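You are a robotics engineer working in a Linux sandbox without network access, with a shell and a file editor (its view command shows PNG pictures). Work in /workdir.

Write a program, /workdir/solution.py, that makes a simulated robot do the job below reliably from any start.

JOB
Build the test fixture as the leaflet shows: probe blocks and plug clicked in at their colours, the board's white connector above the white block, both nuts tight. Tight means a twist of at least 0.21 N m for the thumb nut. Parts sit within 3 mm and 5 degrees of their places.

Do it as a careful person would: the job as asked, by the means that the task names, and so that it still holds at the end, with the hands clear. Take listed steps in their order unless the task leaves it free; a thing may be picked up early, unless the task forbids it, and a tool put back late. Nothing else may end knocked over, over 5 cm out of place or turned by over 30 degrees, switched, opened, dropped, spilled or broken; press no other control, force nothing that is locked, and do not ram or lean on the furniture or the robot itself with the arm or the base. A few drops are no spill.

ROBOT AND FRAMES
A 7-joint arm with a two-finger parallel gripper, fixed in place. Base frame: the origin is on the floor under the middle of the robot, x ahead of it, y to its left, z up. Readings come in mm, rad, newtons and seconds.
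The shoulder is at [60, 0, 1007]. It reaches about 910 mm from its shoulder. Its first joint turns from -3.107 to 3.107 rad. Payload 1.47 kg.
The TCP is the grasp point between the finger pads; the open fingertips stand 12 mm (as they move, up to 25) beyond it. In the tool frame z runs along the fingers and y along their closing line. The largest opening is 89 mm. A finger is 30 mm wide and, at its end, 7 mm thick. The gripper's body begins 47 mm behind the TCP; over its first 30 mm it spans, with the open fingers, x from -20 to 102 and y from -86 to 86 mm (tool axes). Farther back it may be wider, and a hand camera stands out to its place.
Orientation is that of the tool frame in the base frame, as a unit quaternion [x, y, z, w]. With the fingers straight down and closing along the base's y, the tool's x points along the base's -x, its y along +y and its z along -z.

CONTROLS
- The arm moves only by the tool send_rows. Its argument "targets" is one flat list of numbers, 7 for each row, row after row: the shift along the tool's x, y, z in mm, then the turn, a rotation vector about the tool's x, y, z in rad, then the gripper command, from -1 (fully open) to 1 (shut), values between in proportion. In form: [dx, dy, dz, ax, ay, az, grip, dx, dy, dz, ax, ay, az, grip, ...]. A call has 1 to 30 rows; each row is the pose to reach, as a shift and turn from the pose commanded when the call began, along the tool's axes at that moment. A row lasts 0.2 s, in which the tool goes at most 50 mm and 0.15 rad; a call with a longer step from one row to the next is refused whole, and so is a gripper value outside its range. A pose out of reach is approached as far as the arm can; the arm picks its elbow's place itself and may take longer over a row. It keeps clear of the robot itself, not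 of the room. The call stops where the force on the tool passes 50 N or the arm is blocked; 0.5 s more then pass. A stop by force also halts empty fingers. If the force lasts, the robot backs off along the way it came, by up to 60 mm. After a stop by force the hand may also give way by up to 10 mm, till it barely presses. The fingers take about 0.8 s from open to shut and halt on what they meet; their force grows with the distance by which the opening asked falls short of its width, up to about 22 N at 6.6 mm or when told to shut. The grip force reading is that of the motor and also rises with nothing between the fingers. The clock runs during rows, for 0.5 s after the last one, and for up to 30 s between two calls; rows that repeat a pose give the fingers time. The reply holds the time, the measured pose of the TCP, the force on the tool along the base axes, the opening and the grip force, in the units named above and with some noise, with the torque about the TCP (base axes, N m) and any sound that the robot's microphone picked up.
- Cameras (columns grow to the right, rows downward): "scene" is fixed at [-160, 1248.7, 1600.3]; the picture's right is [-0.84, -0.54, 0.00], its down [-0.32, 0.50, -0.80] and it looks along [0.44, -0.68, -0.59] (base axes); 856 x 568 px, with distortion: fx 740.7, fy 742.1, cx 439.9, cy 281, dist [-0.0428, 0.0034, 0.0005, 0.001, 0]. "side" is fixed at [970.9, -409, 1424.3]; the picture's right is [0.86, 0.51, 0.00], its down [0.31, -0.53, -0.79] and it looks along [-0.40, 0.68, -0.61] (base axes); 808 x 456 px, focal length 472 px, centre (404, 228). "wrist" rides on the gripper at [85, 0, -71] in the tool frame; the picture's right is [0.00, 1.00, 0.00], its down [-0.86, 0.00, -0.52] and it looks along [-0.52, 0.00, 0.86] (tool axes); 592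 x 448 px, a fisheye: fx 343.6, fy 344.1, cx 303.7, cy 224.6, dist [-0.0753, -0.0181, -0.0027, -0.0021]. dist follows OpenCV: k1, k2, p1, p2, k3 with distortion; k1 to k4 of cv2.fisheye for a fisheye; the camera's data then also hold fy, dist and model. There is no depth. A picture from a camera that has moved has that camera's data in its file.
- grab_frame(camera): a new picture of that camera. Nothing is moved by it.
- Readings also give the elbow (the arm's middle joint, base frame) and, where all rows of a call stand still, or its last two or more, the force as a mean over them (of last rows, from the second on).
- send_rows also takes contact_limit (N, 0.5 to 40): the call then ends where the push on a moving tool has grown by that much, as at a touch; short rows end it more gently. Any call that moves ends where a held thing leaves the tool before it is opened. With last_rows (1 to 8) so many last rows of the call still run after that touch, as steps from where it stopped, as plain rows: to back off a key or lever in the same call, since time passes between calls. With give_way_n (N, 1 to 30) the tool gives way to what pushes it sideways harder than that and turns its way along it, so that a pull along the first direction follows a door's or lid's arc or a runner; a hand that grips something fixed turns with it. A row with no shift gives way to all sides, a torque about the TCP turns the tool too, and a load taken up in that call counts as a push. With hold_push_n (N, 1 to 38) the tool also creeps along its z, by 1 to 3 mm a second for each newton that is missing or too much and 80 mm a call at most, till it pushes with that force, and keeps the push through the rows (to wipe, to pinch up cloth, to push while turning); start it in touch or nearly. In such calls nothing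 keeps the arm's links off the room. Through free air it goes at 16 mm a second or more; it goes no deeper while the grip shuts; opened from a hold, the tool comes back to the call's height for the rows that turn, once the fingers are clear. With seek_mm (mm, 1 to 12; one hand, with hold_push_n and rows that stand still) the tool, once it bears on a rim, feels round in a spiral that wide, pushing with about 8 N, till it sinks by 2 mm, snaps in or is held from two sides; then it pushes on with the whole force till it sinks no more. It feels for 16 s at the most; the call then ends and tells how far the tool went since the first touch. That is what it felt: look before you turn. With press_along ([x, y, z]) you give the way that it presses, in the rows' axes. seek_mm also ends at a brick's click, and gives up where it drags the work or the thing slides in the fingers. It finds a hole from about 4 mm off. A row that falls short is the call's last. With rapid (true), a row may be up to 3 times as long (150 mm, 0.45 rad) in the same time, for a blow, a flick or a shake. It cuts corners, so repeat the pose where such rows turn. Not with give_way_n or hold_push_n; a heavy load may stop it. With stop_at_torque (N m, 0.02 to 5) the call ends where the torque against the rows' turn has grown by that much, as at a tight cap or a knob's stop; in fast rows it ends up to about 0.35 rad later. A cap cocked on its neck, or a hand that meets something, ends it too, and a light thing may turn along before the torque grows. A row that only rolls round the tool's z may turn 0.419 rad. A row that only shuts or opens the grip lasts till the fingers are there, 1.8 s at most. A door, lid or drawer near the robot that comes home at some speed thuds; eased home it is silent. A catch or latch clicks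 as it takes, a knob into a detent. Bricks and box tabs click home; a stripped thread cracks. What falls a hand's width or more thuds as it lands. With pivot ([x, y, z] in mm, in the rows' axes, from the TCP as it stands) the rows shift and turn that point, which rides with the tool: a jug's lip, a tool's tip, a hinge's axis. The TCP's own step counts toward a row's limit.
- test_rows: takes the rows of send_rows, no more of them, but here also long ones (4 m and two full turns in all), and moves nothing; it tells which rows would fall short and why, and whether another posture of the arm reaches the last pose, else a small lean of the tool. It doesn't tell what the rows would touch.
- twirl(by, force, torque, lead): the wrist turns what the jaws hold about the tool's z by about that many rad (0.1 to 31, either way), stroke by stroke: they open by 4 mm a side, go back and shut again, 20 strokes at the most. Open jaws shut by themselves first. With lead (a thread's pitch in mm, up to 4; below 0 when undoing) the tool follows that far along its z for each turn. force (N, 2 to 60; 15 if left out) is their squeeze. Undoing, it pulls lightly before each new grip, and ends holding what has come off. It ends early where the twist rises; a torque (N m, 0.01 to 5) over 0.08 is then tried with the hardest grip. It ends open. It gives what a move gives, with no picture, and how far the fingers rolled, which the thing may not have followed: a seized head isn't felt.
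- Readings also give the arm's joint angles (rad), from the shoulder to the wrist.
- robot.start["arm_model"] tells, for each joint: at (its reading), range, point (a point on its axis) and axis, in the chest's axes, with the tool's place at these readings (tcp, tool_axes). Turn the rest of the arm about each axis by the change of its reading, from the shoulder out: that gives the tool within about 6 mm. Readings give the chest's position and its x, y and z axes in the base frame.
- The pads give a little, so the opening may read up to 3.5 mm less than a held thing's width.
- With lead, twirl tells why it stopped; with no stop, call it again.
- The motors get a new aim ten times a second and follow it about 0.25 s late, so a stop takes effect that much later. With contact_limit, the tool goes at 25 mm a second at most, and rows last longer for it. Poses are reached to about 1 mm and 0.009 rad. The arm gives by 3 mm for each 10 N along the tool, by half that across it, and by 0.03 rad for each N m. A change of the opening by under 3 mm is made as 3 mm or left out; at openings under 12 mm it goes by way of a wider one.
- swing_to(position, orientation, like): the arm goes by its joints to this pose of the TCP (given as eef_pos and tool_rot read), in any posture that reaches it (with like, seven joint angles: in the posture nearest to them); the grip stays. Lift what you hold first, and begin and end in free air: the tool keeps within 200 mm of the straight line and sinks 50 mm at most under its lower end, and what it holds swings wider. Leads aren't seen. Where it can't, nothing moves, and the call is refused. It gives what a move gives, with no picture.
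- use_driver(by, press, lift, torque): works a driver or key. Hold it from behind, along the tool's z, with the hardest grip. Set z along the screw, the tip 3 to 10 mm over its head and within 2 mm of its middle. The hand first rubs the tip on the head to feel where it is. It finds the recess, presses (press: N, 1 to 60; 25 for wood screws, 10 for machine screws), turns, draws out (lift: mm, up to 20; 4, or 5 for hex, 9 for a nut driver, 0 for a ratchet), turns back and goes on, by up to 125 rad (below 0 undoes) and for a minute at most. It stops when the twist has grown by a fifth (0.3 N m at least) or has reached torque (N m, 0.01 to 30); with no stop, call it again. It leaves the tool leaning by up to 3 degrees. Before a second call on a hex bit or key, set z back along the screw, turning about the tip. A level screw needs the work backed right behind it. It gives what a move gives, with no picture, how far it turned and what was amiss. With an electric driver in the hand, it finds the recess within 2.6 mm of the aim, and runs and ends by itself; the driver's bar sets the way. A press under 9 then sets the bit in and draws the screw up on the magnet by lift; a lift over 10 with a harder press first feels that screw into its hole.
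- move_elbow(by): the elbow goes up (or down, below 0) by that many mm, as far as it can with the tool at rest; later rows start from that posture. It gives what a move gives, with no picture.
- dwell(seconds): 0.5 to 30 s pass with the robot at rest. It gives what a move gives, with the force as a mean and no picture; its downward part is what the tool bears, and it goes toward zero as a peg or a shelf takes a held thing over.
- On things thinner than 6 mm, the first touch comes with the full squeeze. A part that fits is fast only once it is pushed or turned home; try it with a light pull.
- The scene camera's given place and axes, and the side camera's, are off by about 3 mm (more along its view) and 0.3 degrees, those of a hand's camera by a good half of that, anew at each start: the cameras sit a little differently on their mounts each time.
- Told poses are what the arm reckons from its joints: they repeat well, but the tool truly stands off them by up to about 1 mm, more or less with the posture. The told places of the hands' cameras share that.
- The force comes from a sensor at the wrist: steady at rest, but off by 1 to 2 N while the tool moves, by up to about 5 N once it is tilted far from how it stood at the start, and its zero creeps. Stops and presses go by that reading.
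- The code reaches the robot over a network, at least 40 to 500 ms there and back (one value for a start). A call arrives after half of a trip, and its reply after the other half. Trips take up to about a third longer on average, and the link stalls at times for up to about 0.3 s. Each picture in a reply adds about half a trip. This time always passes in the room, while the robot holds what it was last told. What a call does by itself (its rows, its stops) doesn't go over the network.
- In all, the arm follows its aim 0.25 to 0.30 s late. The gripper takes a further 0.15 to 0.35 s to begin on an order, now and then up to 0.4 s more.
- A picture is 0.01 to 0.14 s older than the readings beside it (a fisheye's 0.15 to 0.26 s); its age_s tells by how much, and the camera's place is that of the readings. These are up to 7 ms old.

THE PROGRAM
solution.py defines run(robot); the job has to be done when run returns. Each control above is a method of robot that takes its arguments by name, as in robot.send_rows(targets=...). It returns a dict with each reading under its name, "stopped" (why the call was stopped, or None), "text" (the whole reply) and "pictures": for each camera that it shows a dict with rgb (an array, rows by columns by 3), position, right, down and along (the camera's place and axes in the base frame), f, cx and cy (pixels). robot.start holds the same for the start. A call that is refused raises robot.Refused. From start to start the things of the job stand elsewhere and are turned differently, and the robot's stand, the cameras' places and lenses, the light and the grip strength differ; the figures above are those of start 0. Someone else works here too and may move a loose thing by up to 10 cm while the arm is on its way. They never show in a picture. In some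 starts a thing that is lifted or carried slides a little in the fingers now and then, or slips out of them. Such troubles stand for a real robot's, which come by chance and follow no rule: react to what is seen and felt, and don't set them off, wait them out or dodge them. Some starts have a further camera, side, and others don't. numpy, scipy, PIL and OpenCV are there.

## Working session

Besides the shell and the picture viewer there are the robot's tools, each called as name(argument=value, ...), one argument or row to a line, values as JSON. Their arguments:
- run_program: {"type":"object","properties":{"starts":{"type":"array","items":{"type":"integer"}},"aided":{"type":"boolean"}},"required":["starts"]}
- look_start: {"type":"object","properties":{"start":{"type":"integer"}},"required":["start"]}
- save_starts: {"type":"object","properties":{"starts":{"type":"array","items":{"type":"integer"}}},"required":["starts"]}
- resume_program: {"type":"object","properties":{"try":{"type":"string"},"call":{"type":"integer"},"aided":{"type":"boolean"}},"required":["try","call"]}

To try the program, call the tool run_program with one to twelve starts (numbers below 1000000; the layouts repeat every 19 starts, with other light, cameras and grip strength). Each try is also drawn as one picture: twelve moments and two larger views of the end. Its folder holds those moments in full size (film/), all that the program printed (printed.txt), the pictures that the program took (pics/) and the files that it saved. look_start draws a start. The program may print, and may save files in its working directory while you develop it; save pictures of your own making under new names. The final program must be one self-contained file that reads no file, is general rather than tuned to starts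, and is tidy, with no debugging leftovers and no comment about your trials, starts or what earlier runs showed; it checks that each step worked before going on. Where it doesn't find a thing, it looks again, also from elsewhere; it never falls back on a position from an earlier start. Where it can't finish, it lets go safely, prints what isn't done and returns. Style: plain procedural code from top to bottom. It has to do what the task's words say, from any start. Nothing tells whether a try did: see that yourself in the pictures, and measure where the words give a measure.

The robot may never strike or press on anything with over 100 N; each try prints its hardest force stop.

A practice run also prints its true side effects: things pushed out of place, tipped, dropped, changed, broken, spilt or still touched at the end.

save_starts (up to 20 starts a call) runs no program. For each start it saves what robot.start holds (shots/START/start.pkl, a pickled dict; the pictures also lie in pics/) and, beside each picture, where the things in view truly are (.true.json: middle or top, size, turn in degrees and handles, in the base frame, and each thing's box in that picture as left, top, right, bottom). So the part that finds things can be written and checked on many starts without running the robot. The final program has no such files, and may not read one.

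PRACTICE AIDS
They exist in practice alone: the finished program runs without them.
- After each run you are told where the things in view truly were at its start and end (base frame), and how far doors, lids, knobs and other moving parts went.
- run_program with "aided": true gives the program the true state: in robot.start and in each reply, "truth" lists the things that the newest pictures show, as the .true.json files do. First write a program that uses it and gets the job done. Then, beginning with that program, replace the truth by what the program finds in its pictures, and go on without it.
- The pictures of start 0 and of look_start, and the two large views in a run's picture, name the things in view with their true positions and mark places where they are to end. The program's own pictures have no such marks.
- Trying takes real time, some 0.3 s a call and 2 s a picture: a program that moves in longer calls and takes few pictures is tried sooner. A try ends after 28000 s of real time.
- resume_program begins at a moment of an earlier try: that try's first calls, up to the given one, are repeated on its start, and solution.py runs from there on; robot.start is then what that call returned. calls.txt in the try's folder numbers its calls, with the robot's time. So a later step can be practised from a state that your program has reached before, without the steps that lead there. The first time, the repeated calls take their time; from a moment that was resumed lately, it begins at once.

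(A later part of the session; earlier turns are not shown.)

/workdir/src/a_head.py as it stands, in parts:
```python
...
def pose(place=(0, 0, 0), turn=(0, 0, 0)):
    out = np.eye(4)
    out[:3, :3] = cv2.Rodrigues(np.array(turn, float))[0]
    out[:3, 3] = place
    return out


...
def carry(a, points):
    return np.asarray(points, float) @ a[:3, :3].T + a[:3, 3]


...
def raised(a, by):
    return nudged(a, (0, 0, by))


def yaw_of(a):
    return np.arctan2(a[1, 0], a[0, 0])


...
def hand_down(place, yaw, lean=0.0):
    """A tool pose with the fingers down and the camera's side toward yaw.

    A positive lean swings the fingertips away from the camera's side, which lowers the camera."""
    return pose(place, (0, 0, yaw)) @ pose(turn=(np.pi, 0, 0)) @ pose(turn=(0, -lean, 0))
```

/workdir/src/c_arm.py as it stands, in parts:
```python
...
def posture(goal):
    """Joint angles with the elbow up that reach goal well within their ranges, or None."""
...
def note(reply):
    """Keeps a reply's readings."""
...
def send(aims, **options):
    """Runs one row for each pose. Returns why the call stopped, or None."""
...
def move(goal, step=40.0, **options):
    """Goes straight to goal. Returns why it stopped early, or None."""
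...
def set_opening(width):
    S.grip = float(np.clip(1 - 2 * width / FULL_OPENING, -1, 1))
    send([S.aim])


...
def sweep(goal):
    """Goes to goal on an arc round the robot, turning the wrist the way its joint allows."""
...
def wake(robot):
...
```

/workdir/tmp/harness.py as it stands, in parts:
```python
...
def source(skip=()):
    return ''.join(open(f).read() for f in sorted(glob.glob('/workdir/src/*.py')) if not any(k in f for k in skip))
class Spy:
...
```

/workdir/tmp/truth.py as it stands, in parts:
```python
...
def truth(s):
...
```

```bash
cd /workdir; cat src/a_head.py src/b_const.py src/c_arm.py src/d_see.py; cat solution.py; cat tmp/harness.py
```

```text
"""Builds the test fixture of the leaflet, part by part, guided by the wrist camera.

Lengths are mm, angles rad. A pose is a 4 x 4 matrix in the robot's base frame, unless it is
named as one in the tool's or the fixture's frame.
"""
from types import SimpleNamespace

import cv2
import numpy as np
from scipy.spatial.transform import Rotation

S = SimpleNamespace()  # what is known of the robot and the room; filled by run()


class Trouble(Exception):
    """A step did not go as it should."""


# ---------------------------------------------------------------- poses

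def pose(place=(0, 0, 0), turn=(0, 0, 0)):
    out = np.eye(4)
    out[:3, :3] = cv2.Rodrigues(np.array(turn, float))[0]
    out[:3, 3] = place
    return out


def inverse(a):
    out = np.eye(4)
    out[:3, :3] = a[:3, :3].T
    out[:3, 3] = -a[:3, :3].T @ a[:3, 3]
    return out


def carry(a, points):
    return np.asarray(points, float) @ a[:3, :3].T + a[:3, 3]


def turn_of(a):
    return Rotation.from_matrix(a[:3, :3]).as_rotvec()


def nudged(a, shift=(0, 0, 0), turn=(0, 0, 0)):
    """The pose a, shifted and turned about its own origin along the outer axes."""
    out = pose(turn=turn) @ a
    out[:3, 3] = a[:3, 3] + shift
    return out


def gap(a, b):
    """The shift and turn that lead from a to b, as nudged takes them."""
    return b[:3, 3] - a[:3, 3], turn_of(b @ inverse(a))


def raised(a, by):
    return nudged(a, (0, 0, by))


def yaw_of(a):
    return np.arctan2(a[1, 0], a[0, 0])


def wrapped(angle):
    return (angle + np.pi) % (2 * np.pi) - np.pi


def norm(v):
    return np.linalg.norm(v, axis=-1)


def hand_down(place, yaw, lean=0.0):
    """A tool pose with the fingers down and the camera's side toward yaw.

    A positive lean swings the fingertips away from the camera's side, which lowers the camera."""
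    return pose(place, (0, 0, yaw)) @ pose(turn=(np.pi, 0, 0)) @ pose(turn=(0, -lean, 0))


FULL_OPENING = 89.0
JOINT_MARGIN = np.array([0.1, 0.1, 0.1, 0.03, 0.1, 0.1, 0.15])
ELBOW_STRAIGHT = 0.55
MOUNT = np.array([[0, -0.8557, -0.5175, 85], [1, 0, 0, 0], [0, -0.5175, 0.8557, -70.1], [0, 0, 0, 1]])

# ---------------------------------------------------------------- the arm

def chain(joints):
    """The tool's pose and the Jacobian (shifts in units of 300 mm) at these joint angles."""
    arm = S.arm
    moved = np.eye(4)
    points, axes = [], []
    for point, axis, angle in zip(arm.points, arm.axes, joints - arm.at):
        points.append(carry(moved, point))
        axes.append(moved[:3, :3] @ axis)
        link = pose(turn=axis * angle)
        link[:3, 3] = point - link[:3, :3] @ point
        moved = moved @ link
    tool = moved @ arm.tool
    return tool, np.vstack([np.cross(axes, tool[:3, 3] - points).T / 300, np.transpose(axes)])


def bearing(place):
    return np.arctan2(place[1] - S.shoulder[1], place[0] - S.shoulder[0])


def distance_out(place):
    return norm(place[:2] - S.shoulder[:2])


def around(angle, out, height):
    return np.r_[S.shoulder[:2] + out * np.array([np.cos(angle), np.sin(angle)]), height]


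def posture(goal):
    """Joint angles with the elbow up that reach goal well within their ranges, or None."""
    low, high = S.arm.range[:, 0] + JOINT_MARGIN, S.arm.range[:, 1] - JOINT_MARGIN
    low[3] = ELBOW_STRAIGHT
    heading = bearing(goal[:3, 3])
    roll = wrapped(heading - np.arctan2(goal[1, 1], goal[0, 1]) - np.pi / 2)
    joints = np.clip([heading, 0.5, 0, 1.6, 0, 1.0, roll], low, high)
    free = np.array([1, 1, 0, 1, 1, 1, 1.0])
    for _ in range(40):
        tool, jacobian = chain(joints)
        shift, turn = gap(tool, goal)
        error = np.r_[shift / 300, turn]
        if norm(error) < 5e-4:
            return joints
        jacobian = jacobian * free
        step = jacobian.T @ np.linalg.solve(jacobian @ jacobian.T + 1e-4 * np.eye(6), error)
        joints = joints + step * min(1, 0.4 / np.abs(step).max())
        if norm(error) < 0.1 and abs(joints[6]) > high[6]:
            free[2], free[6] = 1, 0  # the last joint is at its end: swing the elbow instead
        joints[:6] = np.clip(joints[:6], low[:6], high[:6])
        if not free[6]:
            joints[6] = np.clip(joints[6], low[6], high[6])
    return None


def note(reply):
    """Keeps a reply's readings."""
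    S.tool = pose(reply["eef_pos"], Rotation.from_quat(reply["tool_rot"]).as_rotvec())
    S.force = np.array(reply.get("mean force", reply["force"]), float)
    S.width = reply["width"]
    S.joints = np.array(reply["joint angles"], float)
    S.reply = reply
    return reply


def send(aims, **options):
    """Runs one row for each pose. Returns why the call stopped, or None."""
    back = inverse(S.aim)
    targets = [float(v) for aim in aims
               for v in (*(back @ aim)[:3, 3], *turn_of(back @ aim), S.grip)]
    stopped = note(S.robot.send_rows(targets=targets, **options))["stopped"]
    begin, way = S.aim, aims[-1][:3, 3] - S.aim[:3, 3]
    S.aim = aims[-1]
    if stopped or "hold_push_n" in options:
        along = way / norm(way) if norm(way) > 0.5 else np.array([0, 0, 1.0])
        S.aim = nudged(begin, along * (along @ (S.tool[:3, 3] - begin[:3, 3])))
    shift, turn = gap(S.aim, S.tool)
    if norm(shift) > 10 or norm(turn) > 0.05:
        S.aim = S.tool
        stopped = stopped or "fell short"
    return stopped


def move(goal, step=40.0, **options):
    """Goes straight to goal. Returns why it stopped early, or None."""
    begin = S.aim
    shift, turn = gap(begin, goal)
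    count = int(max(1, np.ceil(norm(shift) / step), np.ceil(norm(turn) / 0.13)))
    aims = [nudged(begin, shift * k / count, turn * k / count) for k in range(1, count + 1)]
    for first in range(0, count, 30):
        stopped = send(aims[first:first + 30], **options)
        if stopped:
            return stopped
    return None


def set_opening(width):
    S.grip = float(np.clip(1 - 2 * width / FULL_OPENING, -1, 1))
    send([S.aim])


def polar(tool, near):
    """A pose as bearing, distance out, height, tilt (2) and a spin that lies close to near."""
    heading = bearing(tool[:3, 3])
    local = pose(turn=(0, 0, -heading)) @ tool
    tilt = np.cross([0, 0, -1.0], local[:3, 2])
    tilt *= np.arccos(np.clip(-local[2, 2], -1, 1)) / max(norm(tilt), 1e-9)
    spin = yaw_of(pose(turn=-tilt) @ local)
    if abs(spin) > 2.6 and abs(near) > 1.0:
        other = spin - 2 * np.pi * np.sign(spin)
        if abs(other) < 3.2 or abs(near) > 2.0 and tool is S.aim:
            spin = min(spin, other, key=lambda s: abs(s - near))
    return np.r_[heading, distance_out(tool[:3, 3]), tool[2, 3], tilt[:2], spin]


def from_polar(heading, out, height, tilt_x, tilt_y, spin):
    return (pose(around(heading, out, height), (0, 0, heading)) @ pose(turn=(tilt_x, tilt_y, 0))
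            @ hand_down((0, 0, 0), spin))


def raise_elbow():
    """Brings the elbow back up, where the arm reaches farthest."""
    if abs(S.joints[2]) > 0.45 and abs(S.joints[6]) < 2.7:
        try:
            note(S.robot.move_elbow(by=250))
        except S.robot.Refused:
            pass


def sweep(goal):
    """Goes to goal on an arc round the robot, turning the wrist the way its joint allows."""
    if distance_out(goal[:3, 3]) > 430 and distance_out(S.aim[:3, 3]) > 400:
        raise_elbow()
    for _ in range(2):
        begin = polar(S.aim, -S.joints[6])
        end = polar(goal, begin[5])
        change = np.abs(end - begin)
        far = np.hypot(change[0] * max(begin[1], end[1]), norm(change[1:3]))
        turned = abs(end[0] - begin[0] + end[5] - begin[5]) + norm(change[3:5]) + 0.6 * change[0]
        count = int(max(1, np.ceil(far / 45), np.ceil(turned / 0.14)))
        aims = [from_polar(*(begin + (end - begin) * k / count)) for k in range(1, count + 1)]
        for first in range(0, count, 30):
            stopped = send(aims[first:first + 30])
            if stopped:
                break
        if stopped != "fell short":
            break
        raise_elbow()
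    if stopped:
        raise Trouble(f"the arm stopped on its way: {stopped}")


def wake(robot):
    start, model = robot.start, robot.start["arm_model"]
    chest = np.array(start["chest position"], float)
    tool = pose(chest + model["tcp"], Rotation.from_matrix(np.transpose(model["tool_axes"])).as_rotvec())
    axes = np.array(model["axis"], float)
    S.arm = SimpleNamespace(at=np.array(model["at"]), range=np.array(model["range"]), tool=tool,
                            points=chest + model["point"], axes=axes / norm(axes)[:, None])
    S.robot, S.shoulder = robot, S.arm.points[0]
    note(start)
    S.aim, S.grip = S.tool, 1 - 2 * S.width / FULL_OPENING


# ---------------------------------------------------------------- pictures

def view_of(picture):
    """A picture with its camera's data."""
    told = np.eye(4)
    axes = np.transpose([picture["right"], picture["down"], picture["along"]])
    told[:3, :3], told[:3, 3] = Rotation.from_matrix(axes).as_matrix(), picture["position"]
    image = cv2.GaussianBlur(picture["rgb"].astype(np.float32), (0, 0), 0.6)
    return SimpleNamespace(image=image, told=told, on_hand=picture.get("model") == "fisheye",
                           focal=np.array([picture["f"], picture.get("fy", picture["f"])]),
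                           centre=np.array([picture["cx"], picture["cy"]]),
                           dist=np.array(picture.get("dist", np.zeros(5)), float),
                           width=S.width, paints={})


def eye(view):
    return view.told @ S.mount_error if view.on_hand else view.told


def project(view, points):
    x, y, z = np.moveaxis(carry(inverse(eye(view)), points), -1, 0)
    k = view.dist
    if view.on_hand:
        r = np.hypot(x, y) + 1e-9
        t = np.arctan2(r, z)
        t2 = np.minimum(t * t, 1.5)
        scale = t * (1 + t2 * (k[0] + t2 * (k[1] + t2 * (k[2] + t2 * k[3])))) / r
    else:
        z = np.maximum(z, 1.0)
        r2 = np.minimum((x * x + y * y) / (z * z), 1.5)
        scale = (1 + r2 * (k[0] + r2 * k[1])) / z
    return np.stack([x * scale, y * scale], -1) * view.focal + view.centre


def sample(image, pixels, mode=cv2.INTER_LINEAR):
    """The image's values at pixels (any shape), 0 outside it."""
    at = np.asarray(pixels, np.float32)
    flat = at.reshape(-1, at.shape[-2], 2)
    return cv2.remap(image, flat, None, mode).reshape(at.shape[:-1] + image.shape[2:])


def tints(image):
    """Brightness, redness and blueness, as logarithms."""
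    red, green, blue = np.moveaxis(np.log(image + 6.0), -1, 0)
    return np.stack([(red + green + blue) / 3, red - green, blue - green], -1)


def teal(tint):
    return (tint[..., 1] < -0.3) & (tint[..., 2] > -0.2) & (tint[..., 2] < 0.13)


def camera_over(place, yaw, lean):
    """The tool pose that puts the camera at place."""
    tool = hand_down((0, 0, 0), yaw, lean)
    return nudged(tool, place - carry(tool, MOUNT[:3, 3]))


def survey_poses(scene):
    """Poses for a look down on all of the mat that is within reach."""
    mat = teal(tints(scene.image)).astype(np.float32)
    spread = np.array([[x, y, 0] for x in range(-90, 91, 30) for y in range(-90, 91, 30)])
    poses = []
    for out, lean, angles in ((400, -0.45, np.arange(-120, 121, 30)), (640, -0.55, np.arange(120, -121, -20))):
        for angle in np.radians(angles):
            if sample(mat, project(scene, around(angle, out, S.table) + spread)).mean() > 0.12:
                poses.append(camera_over(around(angle, out, S.table + 410), angle, lean))
    return poses

import sys; sys.path.insert(0,'/workdir/tmp')
from harness import *
exec(source())
def run(robot):
    robot=Spy(robot); wake(robot); S.table=740; S.mount_error=np.eye(4); things=list(robot.truth)
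    def snap(tag):
        robot.tag=tag; robot.grab_frame(camera='wrist')
        for t in robot.truth:
            if not any(t['name']==u['name'] and norm(np.array(t['centre'])-u['centre'])<3 for u in things): things.append(t)
    def go(g,tag):
        try: sweep(g); snap(tag)
        except Trouble as e: print(tag,polar(g,0),e,S.joints)
        if abs(S.joints[2])>0.5: print(tag,polar(g,0),S.joints)
    note(robot.move_elbow(by=250)); print(S.joints,gap(S.aim,S.tool))
    for g in survey_poses(view_of(robot.start['pictures']['scene'])): go(g,'survey')
    base=[t for t in things if t['name']=='fixture base'][0]; c=np.array(base['centre']); b=bearing(c)
    for dy,lean,z in ((-2.4,-0.1,930),(-1.2,-0.3,960),(0,-0.5,930),(1.2,0,915),(2.4,-0.2,960)):
        go(hand_down([c[0],c[1],z],b+dy,lean),'base')
    n=0
    for t in list(things):
        if t['name']=='fixture base': continue
        n+=1
        if t['size'][0]<100 and t['tilt']==0 and t['foot_top_z'][0]==740 and (n+int(b*100))%2: continue
        c=np.array(t['centre']); a=bearing(c); r=distance_out(c); big=t['size'][0]>100
        for g in (camera_over(around(a,min(r,740),1020),a,-0.45), hand_down(around(a,min(r,660),915),a+(2.6 if r>600 else 1.3),0)):
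            go(g,'look '+t['name'])
import sys, pickle, time, numpy as np, glob
np.set_printoptions(suppress=True,linewidth=200,precision=2)
def source(skip=()):
    return ''.join(open(f).read() for f in sorted(glob.glob('/workdir/src/*.py')) if not any(k in f for k in skip))
class Spy:
    def __init__(s,robot):
        s._r=robot; s.start=robot.start; s.Refused=robot.Refused; s.last=robot.start; s.meta=[]; s.tag=''; s.truth=robot.start.get('truth'); s.n=0
    def __getattr__(s,name):
        f=getattr(s._r,name)
        def call(**kw):
            r=f(**kw); s.n+=1
            if r.get('truth'): s.truth=r['truth']
            if name=='grab_frame':
                s.meta.append(dict(tag=s.tag,cam=kw['camera'],call=s.n,truth=r.get('truth'),r={k:v for k,v in s.last.items() if k in('eef_pos','tool_rot','width','joint angles','time_s')}))
                pickle.dump(s.meta,open('meta.pkl','wb'))
            elif 'eef_pos' in r: s.last=r
            return r
        return call
def load(d):
    import json,cv2
    meta=pickle.load(open(d+'/meta.pkl','rb')); out=[]
    fs=[f for f in sorted(glob.glob(d+'/pics/*.png'),key=lambda f:int(f.split('/')[-1].split('_')[0])) if not f.split('/')[-1].startswith('000')]
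    fs=fs[len(fs)-len(meta):] if len(fs)>len(meta) else fs
    for m,f in zip(meta,fs):
        c=json.load(open(f[:-3]+'json'))
        for k in('position','right','down','along','dist'):
            if k in c: c[k]=np.array(c[k],float)
        c['rgb']=cv2.imread(f)[...,::-1].copy(); out.append(dict(m,c=c,file=f))
    return out
```

View /workdir/start0/pics/000_scene.png

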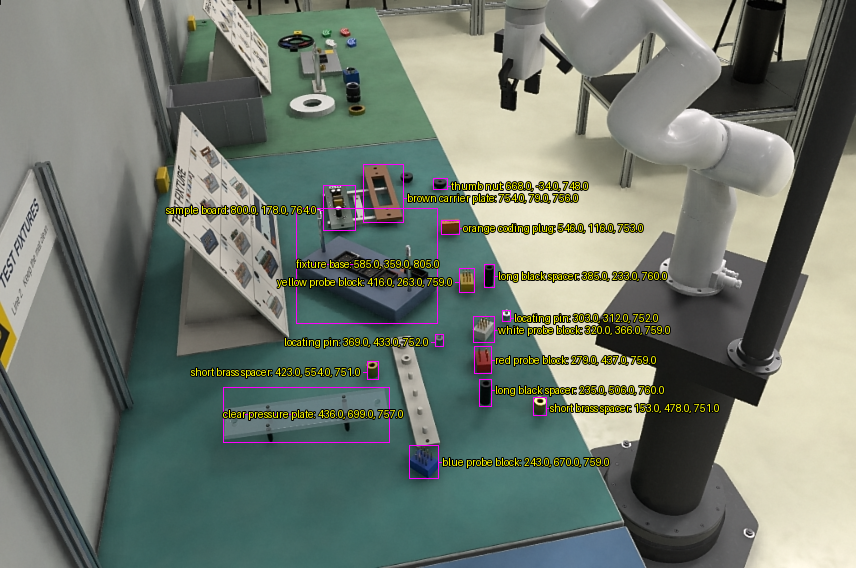

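```bash
cd /workdir; cat tmp/truth.py tmp/pm.py tmp/mont.py tmp/ortho.py tmp/geo.py; python3 -c "
import sys; sys.path.insert(0,'tmp')
from truth import *
for t in truth(0): print(t)
" | cut -c1-420 | head -40
```

```text
import json
def truth(s):
    th=[]
    for c in ['scene','side','wrist']:
        try: d=json.load(open(f'/workdir/shots/{s}/pics/000_{c}.true.json'))
        except Exception as e: continue
        for t in d['things']:
            if not any(t['name']==u['name'] and t['centre']==u['centre'] for u in th): th.append(t)
    return th
import sys,pickle
from PIL import Image, ImageDraw
d=sys.argv[1]; cols=int(sys.argv[2]); sc=float(sys.argv[3]); fs=sys.argv[4:]
ims=[]
for f in fs:
    crop=None
    if ':' in f: f,c=f.split(':'); crop=[int(x) for x in c.split(',')]
    i=Image.fromarray(pickle.load(open(f'{d}/{f}.pkl','rb'))['c']['rgb'])
    if crop: i=i.crop(crop)
    i=i.resize((int(i.width*sc),int(i.height*sc)),Image.LANCZOS); ImageDraw.Draw(i).text((3,3),f,fill=(255,255,0)); ims.append(i)
w=max(i.width for i in ims);h=max(i.height for i in ims)
W=Image.new('RGB',(w*cols,h*((len(ims)+cols-1)//cols)))
for k,i in enumerate(ims): W.paste(i,((k%cols)*w,(k//cols)*h))
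W.save('/workdir/tmp/v.png')
import sys
from PIL import Image, ImageDraw
out=sys.argv[1]; cols=int(sys.argv[2]); sc=float(sys.argv[3]); fs=sys.argv[4:]
ims=[Image.open(f).convert('RGB') for f in fs]
ims=[i.resize((int(i.width*sc),int(i.height*sc)),Image.LANCZOS) for i in ims]
w=max(i.width for i in ims);h=max(i.height for i in ims)
W=Image.new('RGB',(w*cols,h*((len(ims)+cols-1)//cols)))
for k,i in enumerate(ims):
    ImageDraw.Draw(i).text((3,3),fs[k].split('/')[-1],fill=(255,255,0)); W.paste(i,((k%cols)*w,(k//cols)*h))
W.save(out)
import sys; sys.path.insert(0,'/workdir/tmp')
from geo import *
def ortho(c,cen,yaw,z,W,H,s=6,grid=10):
    a=np.radians(yaw); ex=np.array([np.cos(a),np.sin(a),0]); ey=np.array([-np.sin(a),np.cos(a),0])
    X,Y=np.meshgrid((np.arange(int(W*s))+.5)/s-W/2,H/2-(np.arange(int(H*s))+.5)/s)
    P=np.array([cen[0],cen[1],z])+X[...,None]*ex+Y[...,None]*ey
    uv=project(c,P).astype(np.float32)
    im=cv2.remap(c['rgb'],uv[...,0],uv[...,1],cv2.INTER_CUBIC)
    if grid:
        for x in np.arange(-(W//2//grid)*grid,W/2,grid):
            for y in np.arange(-(H//2//grid)*grid,H/2,grid):
                cv2.circle(im,(int((x+W/2)*s),int((H/2-y)*s)),1,(255,0,255),-1)
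            cv2.putText(im,str(int(x)),(int((x+W/2)*s)-8,10),0,0.33,(255,255,0))
        for y in np.arange(-(H//2//grid)*grid,H/2,grid): cv2.putText(im,str(int(y)),(0,int((H/2-y)*s)+3),0,0.33,(255,255,0))
    return im
def L(f): return pickle.load(open(f,'rb'))['c']
def save(ims,f='/workdir/tmp/v2.png',axis=0): cv2.imwrite(f,np.concatenate(ims,axis)[...,::-1])
import numpy as np, cv2, pickle, json
from scipy.spatial.transform import Rotation as Rot
def project(c, P):
    P=np.asarray(P,float); d=P-np.asarray(c['position'])
    x=d@np.asarray(c['right']); y=d@np.asarray(c['down']); z=d@np.asarray(c['along'])
    k=c.get('dist'); m=c.get('model')
    if m=='fisheye':
        r=np.hypot(x,y)+1e-9; t=np.arctan2(r,z); t2=t*t
        s=t*(1+t2*(k[0]+t2*(k[1]+t2*(k[2]+t2*k[3]))))/r
        a,b=x*s,y*s
    else:
        a,b=x/z,y/z
        if k is not None:
            r2=a*a+b*b; g=1+r2*(k[0]+r2*(k[1]+r2*k[4]))
            a,b=a*g+2*k[2]*a*b+k[3]*(r2+2*a*a), b*g+k[2]*(r2+2*b*b)+2*k[3]*a*b
    return np.stack([c['cx']+c['f']*a,c['cy']+c.get('fy',c['f'])*b],-1)
def ray(c,uv):
    uv=np.asarray(uv,float).reshape(-1,1,2)
    K=np.array([[c['f'],0,c['cx']],[0,c.get('fy',c['f']),c['cy']],[0,0,1]])
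    if c.get('model')=='fisheye': n=cv2.fisheye.undistortPoints(uv,K,np.array(c['dist'],float))
    else: n=cv2.undistortPoints(uv,K,np.array(c.get('dist',[0]*5),float))
    n=n.reshape(-1,2)
    d=n[:,:1]*np.asarray(c['right'])+n[:,1:]*np.asarray(c['down'])+np.asarray(c['along'])
    return d/np.linalg.norm(d,axis=1,keepdims=True)
def onz(c,uv,z):
    d=ray(c,uv); p=np.asarray(c['position'])
    return p+d*((z-p[2])/d[:,2:])
def tri(obs):
    A=np.zeros((3,3));b=np.zeros(3)
    for c,uv in obs:
        d=ray(c,uv)[0];M=np.eye(3)-np.outer(d,d);A+=M;b+=M@np.asarray(c['position'])
    return np.linalg.solve(A,b)
def start(s): return pickle.load(open(f'/workdir/shots/{s}/start.pkl','rb'))
{'name': 'fixture base', 'centre': [585.0, 359.0, 805.0], 'size': [250.0, 124.0, 130.0], 'yaw': -3.0, 'tilt': 0, 'foot_top_z': [740.0, 870.0], 'box': [296, 208, 437, 323]}
{'name': 'brown carrier plate', 'centre': [754.0, 79.0, 756.0], 'size': [244.0, 56.0, 8.0], 'yaw': -45.0, 'tilt': 0, 'foot_top_z': [752.0, 760.0], 'box': [363, 164, 403, 222]}
{'name': 'sample board', 'centre': [800.0, 178.0, 764.0], 'size': [184.0, 50.0, 24.0], 'yaw': -45.0, 'tilt': 0, 'foot_top_z': [752.0, 776.0], 'box': [323, 185, 355, 230]}
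{'name': 'clear pressure plate', 'centre': [436.0, 699.0, 757.0], 'size': [244.0, 56.0, 34.0], 'yaw': -136.0, 'tilt': 0, 'foot_top_z': [740.0, 774.0], 'box': [223, 387, 389, 442]}
{'name': 'short brass spacer', 'centre': [423.0, 554.0, 751.0], 'size': [18.0, 18.0, 22.0], 'yaw': 25.0, 'tilt': 0, 'foot_top_z': [740.0, 762.0], 'box': [367, 361, 378, 379]}
{'name': 'long black spacer', 'centre': [235.0, 506.0, 760.0], 'size': [18.0, 18.0, 40.0], 'yaw': 98.0, 'tilt': 0, 'foot_top_z': [740.0, 780.0], 'box': [479, 379, 491, 406]}
{'name': 'locating pin', 'centre': [369.0, 433.0, 752.0], 'size': [14.0, 14.0, 25.0], 'yaw': -165.0, 'tilt': 0, 'foot_top_z': [740.0, 765.0], 'box': [435, 334, 443, 346]}
{'name': 'short brass spacer', 'centre': [153.0, 478.0, 751.0], 'size': [18.0, 18.0, 22.0], 'yaw': 83.0, 'tilt': 0, 'foot_top_z': [740.0, 762.0], 'box': [533, 397, 546, 415]}
{'name': 'long black spacer', 'centre': [385.0, 233.0, 760.0], 'size': [18.0, 18.0, 40.0], 'yaw': -157.0, 'tilt': 0, 'foot_top_z': [740.0, 780.0], 'box': [484, 264, 494, 287]}
{'name': 'locating pin', 'centre': [303.0, 312.0, 752.0], 'size': [14.0, 14.0, 25.0], 'yaw': -114.0, 'tilt': 0, 'foot_top_z': [740.0, 765.0], 'box': [502, 310, 510, 321]}
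{'name': 'red probe block', 'centre': [279.0, 437.0, 759.0], 'size': [24.0, 34.0, 38.0], 'yaw': -142.0, 'tilt': 0, 'foot_top_z': [740.0, 778.0], 'box': [474, 346, 491, 373]}
{'name': 'yellow probe block', 'centre': [416.0, 263.0, 759.0], 'size': [24.0, 34.0, 38.0], 'yaw': -144.0, 'tilt': 0, 'foot_top_z': [740.0, 778.0], 'box': [459, 268, 474, 292]}
{'name': 'blue probe block', 'centre': [243.0, 670.0, 759.0], 'size': [24.0, 34.0, 38.0], 'yaw': -94.0, 'tilt': 0, 'foot_top_z': [740.0, 778.0], 'box': [409, 445, 438, 478]}
{'name': 'white probe block', 'centre': [320.0, 366.0, 759.0], 'size': [24.0, 34.0, 38.0], 'yaw': 4.0, 'tilt': 0, 'foot_top_z': [740.0, 778.0], 'box': [473, 316, 494, 342]}
{'name': 'orange coding plug', 'centre': [546.0, 116.0, 753.0], 'size': [38.0, 14.0, 26.0], 'yaw': 38.0, 'tilt': 0, 'foot_top_z': [740.0, 766.0], 'box': [441, 220, 459, 234]}
{'name': 'thumb nut', 'centre': [668.0, -34.0, 748.0], 'size': [30.0, 30.0, 16.0], 'yaw': -138.0, 'tilt': 0, 'foot_top_z': [740.0, 756.0], 'box': [433, 178, 447, 189]}
```

```bash
cd /workdir; python3 -c "
import sys; sys.path.insert(0,'tmp')
from truth import *
import numpy as np
for s in (6,17):
  for t in truth(s): 
    c=t['centre']; print(s,t['name'],c,t['yaw'],t['tilt'],'r',int(np.hypot(c[0]-60,c[1])),'b',int(np.degrees(np.arctan2(c[1],c[0]-60))))
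"; python3 tmp/mont.py tmp/v.png 2 1 shots/6/pics/000_scene.png shots/17/pics/000_scene.png
```

```text
6 fixture base [506.0, -100.0, 805.0] -90.0 0 r 457 b -12
6 brown carrier plate [456.0, -372.0, 756.0] -90.0 0 r 543 b -43
6 sample board [541.0, -390.0, 764.0] -90.0 0 r 619 b -39
6 clear pressure plate [580.0, 262.0, 757.0] -68.0 0 r 582 b 26
6 short brass spacer [455.0, 406.0, 751.0] 107.0 0 r 566 b 45
6 long black spacer [382.0, -114.0, 760.0] 123.0 0 r 341 b -19
6 locating pin [275.0, 3.0, 752.0] -24.0 0 r 215 b 0
6 short brass spacer [551.0, 82.0, 751.0] 0.0 0 r 497 b 9
6 long black spacer [616.0, -40.0, 760.0] -86.0 0 r 557 b -4
6 locating pin [422.0, 75.0, 752.0] 24.0 0 r 369 b 11
6 red probe block [366.0, 155.0, 759.0] 150.0 0 r 343 b 26
6 yellow probe block [351.0, -13.0, 759.0] 84.0 0 r 291 b -2
6 blue probe block [422.0, 307.0, 759.0] 25.0 0 r 474 b 40
6 white probe block [363.0, 213.0, 759.0] -38.0 0 r 370 b 35
6 orange coding plug [358.0, -345.0, 753.0] -37.0 0 r 455 b -49
6 thumb nut [345.0, -289.0, 748.0] 145.0 0 r 405 b -45
17 fixture base [529.0, 219.0, 805.0] -138.0 0 r 517 b 25
17 brown carrier plate [661.0, 42.0, 756.0] -46.0 0 r 602 b 3
17 sample board [729.0, 107.0, 764.0] -45.0 0 r 677 b 9
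17 clear pressure plate [391.0, 645.0, 757.0] -49.0 0 r 724 b 62
17 short brass spacer [420.0, 270.0, 751.0] -132.0 0 r 450 b 36
17 long black spacer [189.0, 290.0, 760.0] 46.0 0 r 317 b 66
17 locating pin [220.0, 628.0, 752.0] -115.0 0 r 648 b 75
17 short brass spacer [199.0, 676.0, 751.0] -113.0 0 r 690 b 78
17 long black spacer [405.0, 480.0, 760.0] 7.0 0 r 591 b 54
17 locating pin [124.0, 482.0, 752.0] 0.0 0 r 486 b 82
17 red probe block [239.0, 408.0, 759.0] 78.0 0 r 445 b 66
17 yellow probe block [326.0, 329.0, 759.0] -46.0 0 r 423 b 51
17 blue probe block [168.0, 433.0, 759.0] 134.0 0 r 446 b 75
17 white probe block [264.0, 288.0, 759.0] 170.0 0 r 352 b 54
17 orange coding plug [486.0, 15.0, 753.0] 41.0 0 r 426 b 2
17 thumb nut [568.0, -29.0, 748.0] 148.0 0 r 508 b -3
```

View /workdir/tmp/v.png

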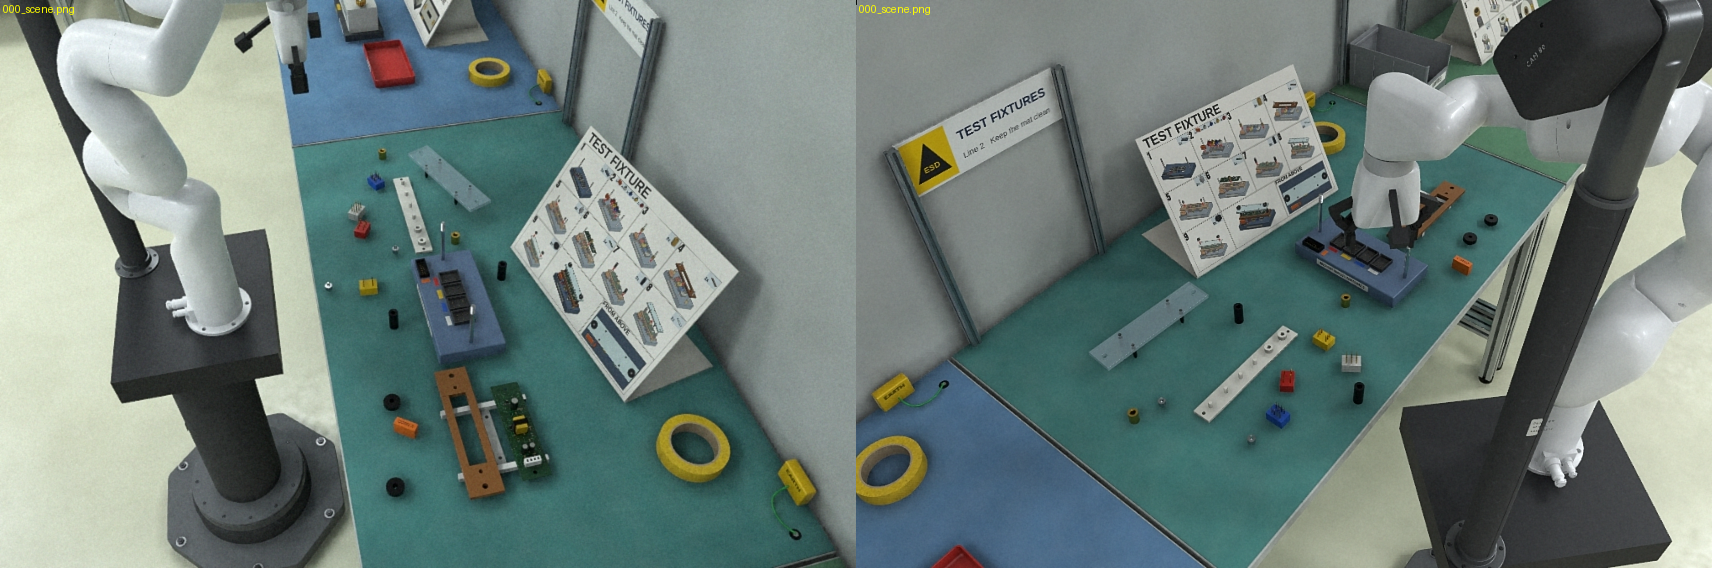

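```bash
cd /workdir; cat > tmp/proto.py <<'EOF'
def tip(w): return 25.2-(53-np.sqrt(53**2-((w-20)/2)**2))
def tp(t,z=None):
    c=np.array(t['centre'],float)
    if z is not None: c[2]=z
    return pose(c,(0,0,np.radians(t['yaw'])))
def rep(tag):
    r=S.reply; print(tag,np.round(S.tool[:3,3],1),'F',np.round(S.force,1),'w',S.width,'|',r['stopped'], [l for l in r['text'].split('\n') if 'sound' in l.lower() or 'mic' in l.lower() or 'heard' in l.lower()])
def pick(g,w,z=945):
    a=g.copy(); a[2,3]=z
    S.grip=1-2*min(89,w+16)/89; sweep(a); 
    move(raised(g,25)); st=move(g,contact_limit=8)
    S.grip=1; send([S.aim]); rep('grip '+str(st))
    held=S.tool.copy(); move(a); return held
def best(g,opts):
    c=[]
    for o in opts:
        j=posture(o)
        if j is not None: c.append((abs(j[6]),o))
    return min(c,key=lambda x:x[0])[1] if c else opts[0]
EOF
cat > solution.py <<'EOF'
import sys; sys.path.insert(0,'/workdir/tmp')
from harness import *
exec(source()); exec(open('/workdir/tmp/proto.py').read())
def run(robot):
    robot=Spy(robot); wake(robot); S.table=740; S.mount_error=np.eye(4); T=list(robot.truth); S.robot=robot
    def th(n): return [t for t in T if n in t['name']]
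    def snap(tag): robot.tag=tag; robot.grab_frame(camera='wrist')
    note(robot.move_elbow(by=250))
    B=tp(th('base')[0],772); by=yaw_of(B)
    for n,x in (('red',-51),('yellow',-17),('blue',17),('white',51)):
        t=th(n+' probe')[0]; c=np.array(t['centre']); c[2]=740+12+tip(34); y=np.radians(t['yaw'])
        g=best(None,[hand_down(c,y),hand_down(c,y+np.pi)])
        pick(g,34); snap('held '+n)
        p=carry(B,[x,0,12+tip(34)]); goal=hand_down(p,by+(0 if x<0 else np.pi))
        sweep(raised(goal,130)); move(raised(goal,20)); snap('above '+n)
        st=move(raised(goal,-6),step=3,contact_limit=4); rep('touch'); 
        st=send([S.aim]*5,hold_push_n=25,seek_mm=4); rep('push'); print(S.reply['text'])
        snap('in '+n)
        set_opening(48); move(raised(S.aim,130)); snap('done '+n)
    t=th('plug')[0]; c=np.array(t['centre']); c[2]=740+13+tip(38); y=np.radians(t['yaw'])+np.pi/2
    g=hand_down(c,y+np.pi); pick(g,38); snap('held plug')
    goal=hand_down(carry(B,[-88,-46,13+tip(38)]),by-np.pi/2)
    sweep(raised(goal,130)); move(raised(goal,20)); snap('above plug')
    st=move(raised(goal,-6),step=3,contact_limit=4); rep('touch'); 
    st=send([S.aim]*5,hold_push_n=25,seek_mm=4); rep('push'); print(S.reply['text'])
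    set_opening(50); move(raised(S.aim,130)); snap('done')
EOF
```

```text
(no output)
```

run_program(
  starts=[6],
  aided=true,
)

```text
start 6: the program ran to its end; ended at 178 s after 77 calls; force stops 1, the hardest at 50 N; side effects: none; picture: runs/012_start6/film.png
truly, at the start (base frame, mm): fixture base middle [506.0, -100.0, 805.0], turned -90.0 degrees; brown carrier plate middle [456.0, -372.0, 756.0], turned -90.0 degrees; sample board middle [541.0, -390.0, 764.0], turned -90.0 degrees; clear pressure plate middle [580.0, 262.0, 757.0], turned -68.0 degrees; short brass spacer middle [455.0, 406.0, 751.0], turned 107.0 degrees; long black spacer middle [382.0, -114.0, 760.0], turned 123.0 degrees; locating pin middle [275.0, 3.0, 752.0], turned -24.0 degrees; short brass spacer middle [551.0, 82.0, 751.0], turned 0.0 degrees; long black spacer middle [616.0, -40.0, 760.0], turned -86.0 degrees; locating pin middle [422.0, 75.0, 752.0], turned 24.0 degrees; red probe block middle [366.0, 155.0, 759.0], turned 150.0 degrees; yellow probe block middle [351.0, -13.0, 759.0], turned 84.0 degrees; blue probe block middle [422.0, 307.0, 759.0], turned 25.0 degrees; white probe block middle [363.0, 213.0, 759.0], turned -38.0 degrees; orange coding plug middle [358.0, -345.0, 753.0], turned -37.0 degrees; thumb nut middle [345.0, -289.0, 748.0], turned 145.0 degrees
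truly, at the end (base frame, mm): fixture base middle [506.0, -100.0, 805.0], turned -90.0 degrees; brown carrier plate middle [456.0, -372.0, 756.0], turned -90.0 degrees; sample board middle [541.0, -390.0, 764.0], turned -90.0 degrees; clear pressure plate middle [580.0, 262.0, 757.0], turned -68.0 degrees; short brass spacer middle [455.0, 406.0, 751.0], turned 107.0 degrees; long black spacer middle [382.0, -114.0, 760.0], turned 123.0 degrees; locating pin middle [275.0, 3.0, 752.0], turned -24.0 degrees; short brass spacer middle [551.0, 82.0, 751.0], turned 0.0 degrees; long black spacer middle [616.0, -40.0, 760.0], turned -86.0 degrees; locating pin middle [422.0, 75.0, 752.0], turned 24.0 degrees; red probe block middle [506.0, -49.0, 793.0], turned 90.0 degrees; yellow probe block middle [506.0, -83.0, 794.0], turned -91.0 degrees; blue probe block middle [500.0, -123.0, 800.0], turned 91.0 degrees; white probe block middle [506.0, -151.0, 793.0], turned 90.0 degrees; orange coding plug middle [274.0, -314.0, 753.0], turned -37.0 degrees; thumb nut middle [345.0, -289.0, 748.0], turned 145.0 degrees
th: 20.2
gripper_force: 27.5
joint angles: [-0.192, 0.18, -0.065, 2.265, 0.017, 0.705, -1.861]
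elbow: [160.8, -23.0, 1286.2]
joints allow a turn about the tool's z of: [5.061, -1.222]
the tool went since the first touch: [-2.1, 2.8, -0.1]
chest position: [0.0, -0.2, 1007.1]
chest axes: [[1.0, 0.0, 0.0002], [0.0, 1.0, -0.0001], [-0.0002, 0.0001, 1.0]]
grip None [363.  213.5 777.1] F [ 0.2 -0.3  0.3] w 33.8 | None []
touch [ 507.6 -150.1  816.7] F [ 0.1  0.3 -0.3] w 33.8 | stopped in row 6: the force on the tool changed by as much as was asked; the commanded pose now lies on the row's line, as far along as the tool got []
push [ 506.6 -150.2  811.3] F [-3.7  0.6  9.6] w 33.8 | stopped in row 5: it sank and bears again, or is held from two sides; the commanded pose is now the measured one ['heard: snap']
time_s: 141.7
eef_pos: [506.6, -150.2, 811.3]
tool_rot: [0.71, 0.705, -0.002, -0.002]
force: [0.1, -0.7, -0.4]
mean force: [-3.71, 0.57, 9.62]
ft_torque: [0.03, -0.02, 0.0]
width: 33.8
gripper_force: 27.9
joint angles: [-0.04, 0.258, -0.286, 2.22, 0.112, 0.682, -1.969]
elbow: [182.9, -20.0, 1277.0]
joints allow a turn about the tool's z of: [5.585, -1.222]
the tool went since the first touch: [-1.2, 0.0, -5.6]
chest position: [0.2, -0.3, 1007.1]
chest axes: [[1.0, 0.0, 0.0], [0.0, 1.0, 0.0], [0.0, 0.0, 1.0]]
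heard: snap
stopped in row 5: it sank and bears again, or is held from two sides; the commanded pose is now the measured one
grip None [ 357.  -343.5  777.8] F [0.2 0.2 0. ] w 0.0 | None []
touch [462.2 -11.1 807.3] F [ 0.1 -0.9  1.3] w 10.1 | stopped in row 9: the force on the tool passed its limit at 50 N (the readings are from after the stop); the commanded pose is now the measured one []
push [461.  -13.  806.2] F [1.8 1.5 4. ] w 0.0 | stopped in row 2: the held thing left the tool; the commanded pose is now the measured one []
time_s: 173.7
eef_pos: [461.0, -13.0, 806.2]
tool_rot: [0.002, 1.0, 0.001, 0.0]
force: [-0.3, -0.2, 1.2]
mean force: [1.79, 1.48, 3.96]
ft_torque: [-0.02, 0.04, -0.01]
width: 0.0
gripper_force: 21.8
joint angles: [-1.838, -0.283, 1.833, 2.471, 0.464, 0.648, 2.77]
elbow: [134.0, 77.9, 1285.0]
joints allow a turn about the tool's z of: [0.698, -6.109]
the tool went since the first touch: [-0.6, -2.5, 0.0]
chest position: [0.2, -0.3, 1007.1]
chest axes: [[1.0, 0.0, 0.0], [0.0, 1.0, 0.0], [0.0, 0.0, 1.0]]
stops so far: 1, the hardest at 50 N
stopped in row 2: the held thing left the tool; the commanded pose is now the measured one
```

```bash
cd /workdir; grep -E "^(grip|touch|push|the tool went|heard)" runs/012_start6/printed.txt | cut -c1-200; ls runs/012_start6/pics | head -50; python3 tmp/mont.py tmp/v.png 4 0.7 $(ls runs/012_start6/pics/*wrist.png | tail -19)
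```

```text
grip None [365.6 155.4 776.9] F [0.  0.1 0.1] w 33.8 | None []
touch [506.2 -48.3 812.3] F [ 0.2 -0.3  0.5] w 33.8 | stopped in row 8: the force on the tool changed by as much as was asked; the commanded pose now lies on the row's line, as far along as the tool g
push [505.6 -48.2 810.9] F [-1.2  0.8  8. ] w 33.8 | stopped in row 5: it sank and bears again, or is held from two sides; the commanded pose is now the measured one ['heard: snap']
gripper_force: 27.9
the tool went since the first touch: [-0.9, 0.2, -1.3]
heard: snap
grip None [351.4 -12.  772.8] F [ 0.2 -0.2  0.5] w 33.8 | None []
touch [505.2 -82.9 808.4] F [ 0.2 -0.4  0.5] w 33.8 | stopped in row 9: the force on the tool changed by as much as was asked; the commanded pose now lies on the row's line, as far along as the tool g
push [505.3 -83.7 808.2] F [-1.3 -0.   8.2] w 33.8 | stopped in row 5: it sank and bears again, or is held from two sides; the commanded pose is now the measured one []
gripper_force: 28.0
the tool went since the first touch: [-0.4, -0.7, 0.2]
grip None [427.3 308.7 784.5] F [-0.  -0.2  4.4] w 20.2 | None []
touch [ 503.9 -118.2  825.7] F [0.3 0.  0.2] w 20.2 | stopped in row 3: the force on the tool changed by as much as was asked; the commanded pose now lies on the row's line, as far along as the tool g
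push [ 501.6 -115.4  825.5] F [ 0.9 -0.1  8. ] w 20.2 | None []
gripper_force: 27.5
the tool went since the first touch: [-2.1, 2.8, -0.1]
grip None [363.  213.5 777.1] F [ 0.2 -0.3  0.3] w 33.8 | None []
touch [ 507.6 -150.1  816.7] F [ 0.1  0.3 -0.3] w 33.8 | stopped in row 6: the force on the tool changed by as much as was asked; the commanded pose now lies on the row's line, as far along as the too
push [ 506.6 -150.2  811.3] F [-3.7  0.6  9.6] w 33.8 | stopped in row 5: it sank and bears again, or is held from two sides; the commanded pose is now the measured one ['heard: snap']
gripper_force: 27.9
the tool went since the first touch: [-1.2, 0.0, -5.6]
heard: snap
grip None [ 357.  -343.5  777.8] F [0.2 0.2 0. ] w 0.0 | None []
touch [462.2 -11.1 807.3] F [ 0.1 -0.9  1.3] w 10.1 | stopped in row 9: the force on the tool passed its limit at 50 N (the readings are from after the stop); the commanded pose is now the measured on
push [461.  -13.  806.2] F [1.8 1.5 4. ] w 0.0 | stopped in row 2: the held thing left the tool; the commanded pose is now the measured one []
gripper_force: 21.8
the tool went since the first touch: [-0.6, -2.5, 0.0]
000_scene.json
000_scene.png
000_side.json
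000_side.png
000_wrist.json
000_wrist.png
009_wrist.json
009_wrist.png
013_wrist.json
013_wrist.png
017_wrist.json
017_wrist.png
020_wrist.json
020_wrist.png
028_wrist.json
028_wrist.png
032_wrist.json
032_wrist.png
036_wrist.json
036_wrist.png
039_wrist.json
039_wrist.png
047_wrist.json
047_wrist.png
051_wrist.json
051_wrist.png
055_wrist.json
055_wrist.png
058_wrist.json
058_wrist.png
068_wrist.json
068_wrist.png
072_wrist.json
072_wrist.png
075_wrist.json
075_wrist.png
079_wrist.json
079_wrist.png
086_wrist.json
086_wrist.png
090_wrist.json
090_wrist.png
096_wrist.json
096_wrist.png
```

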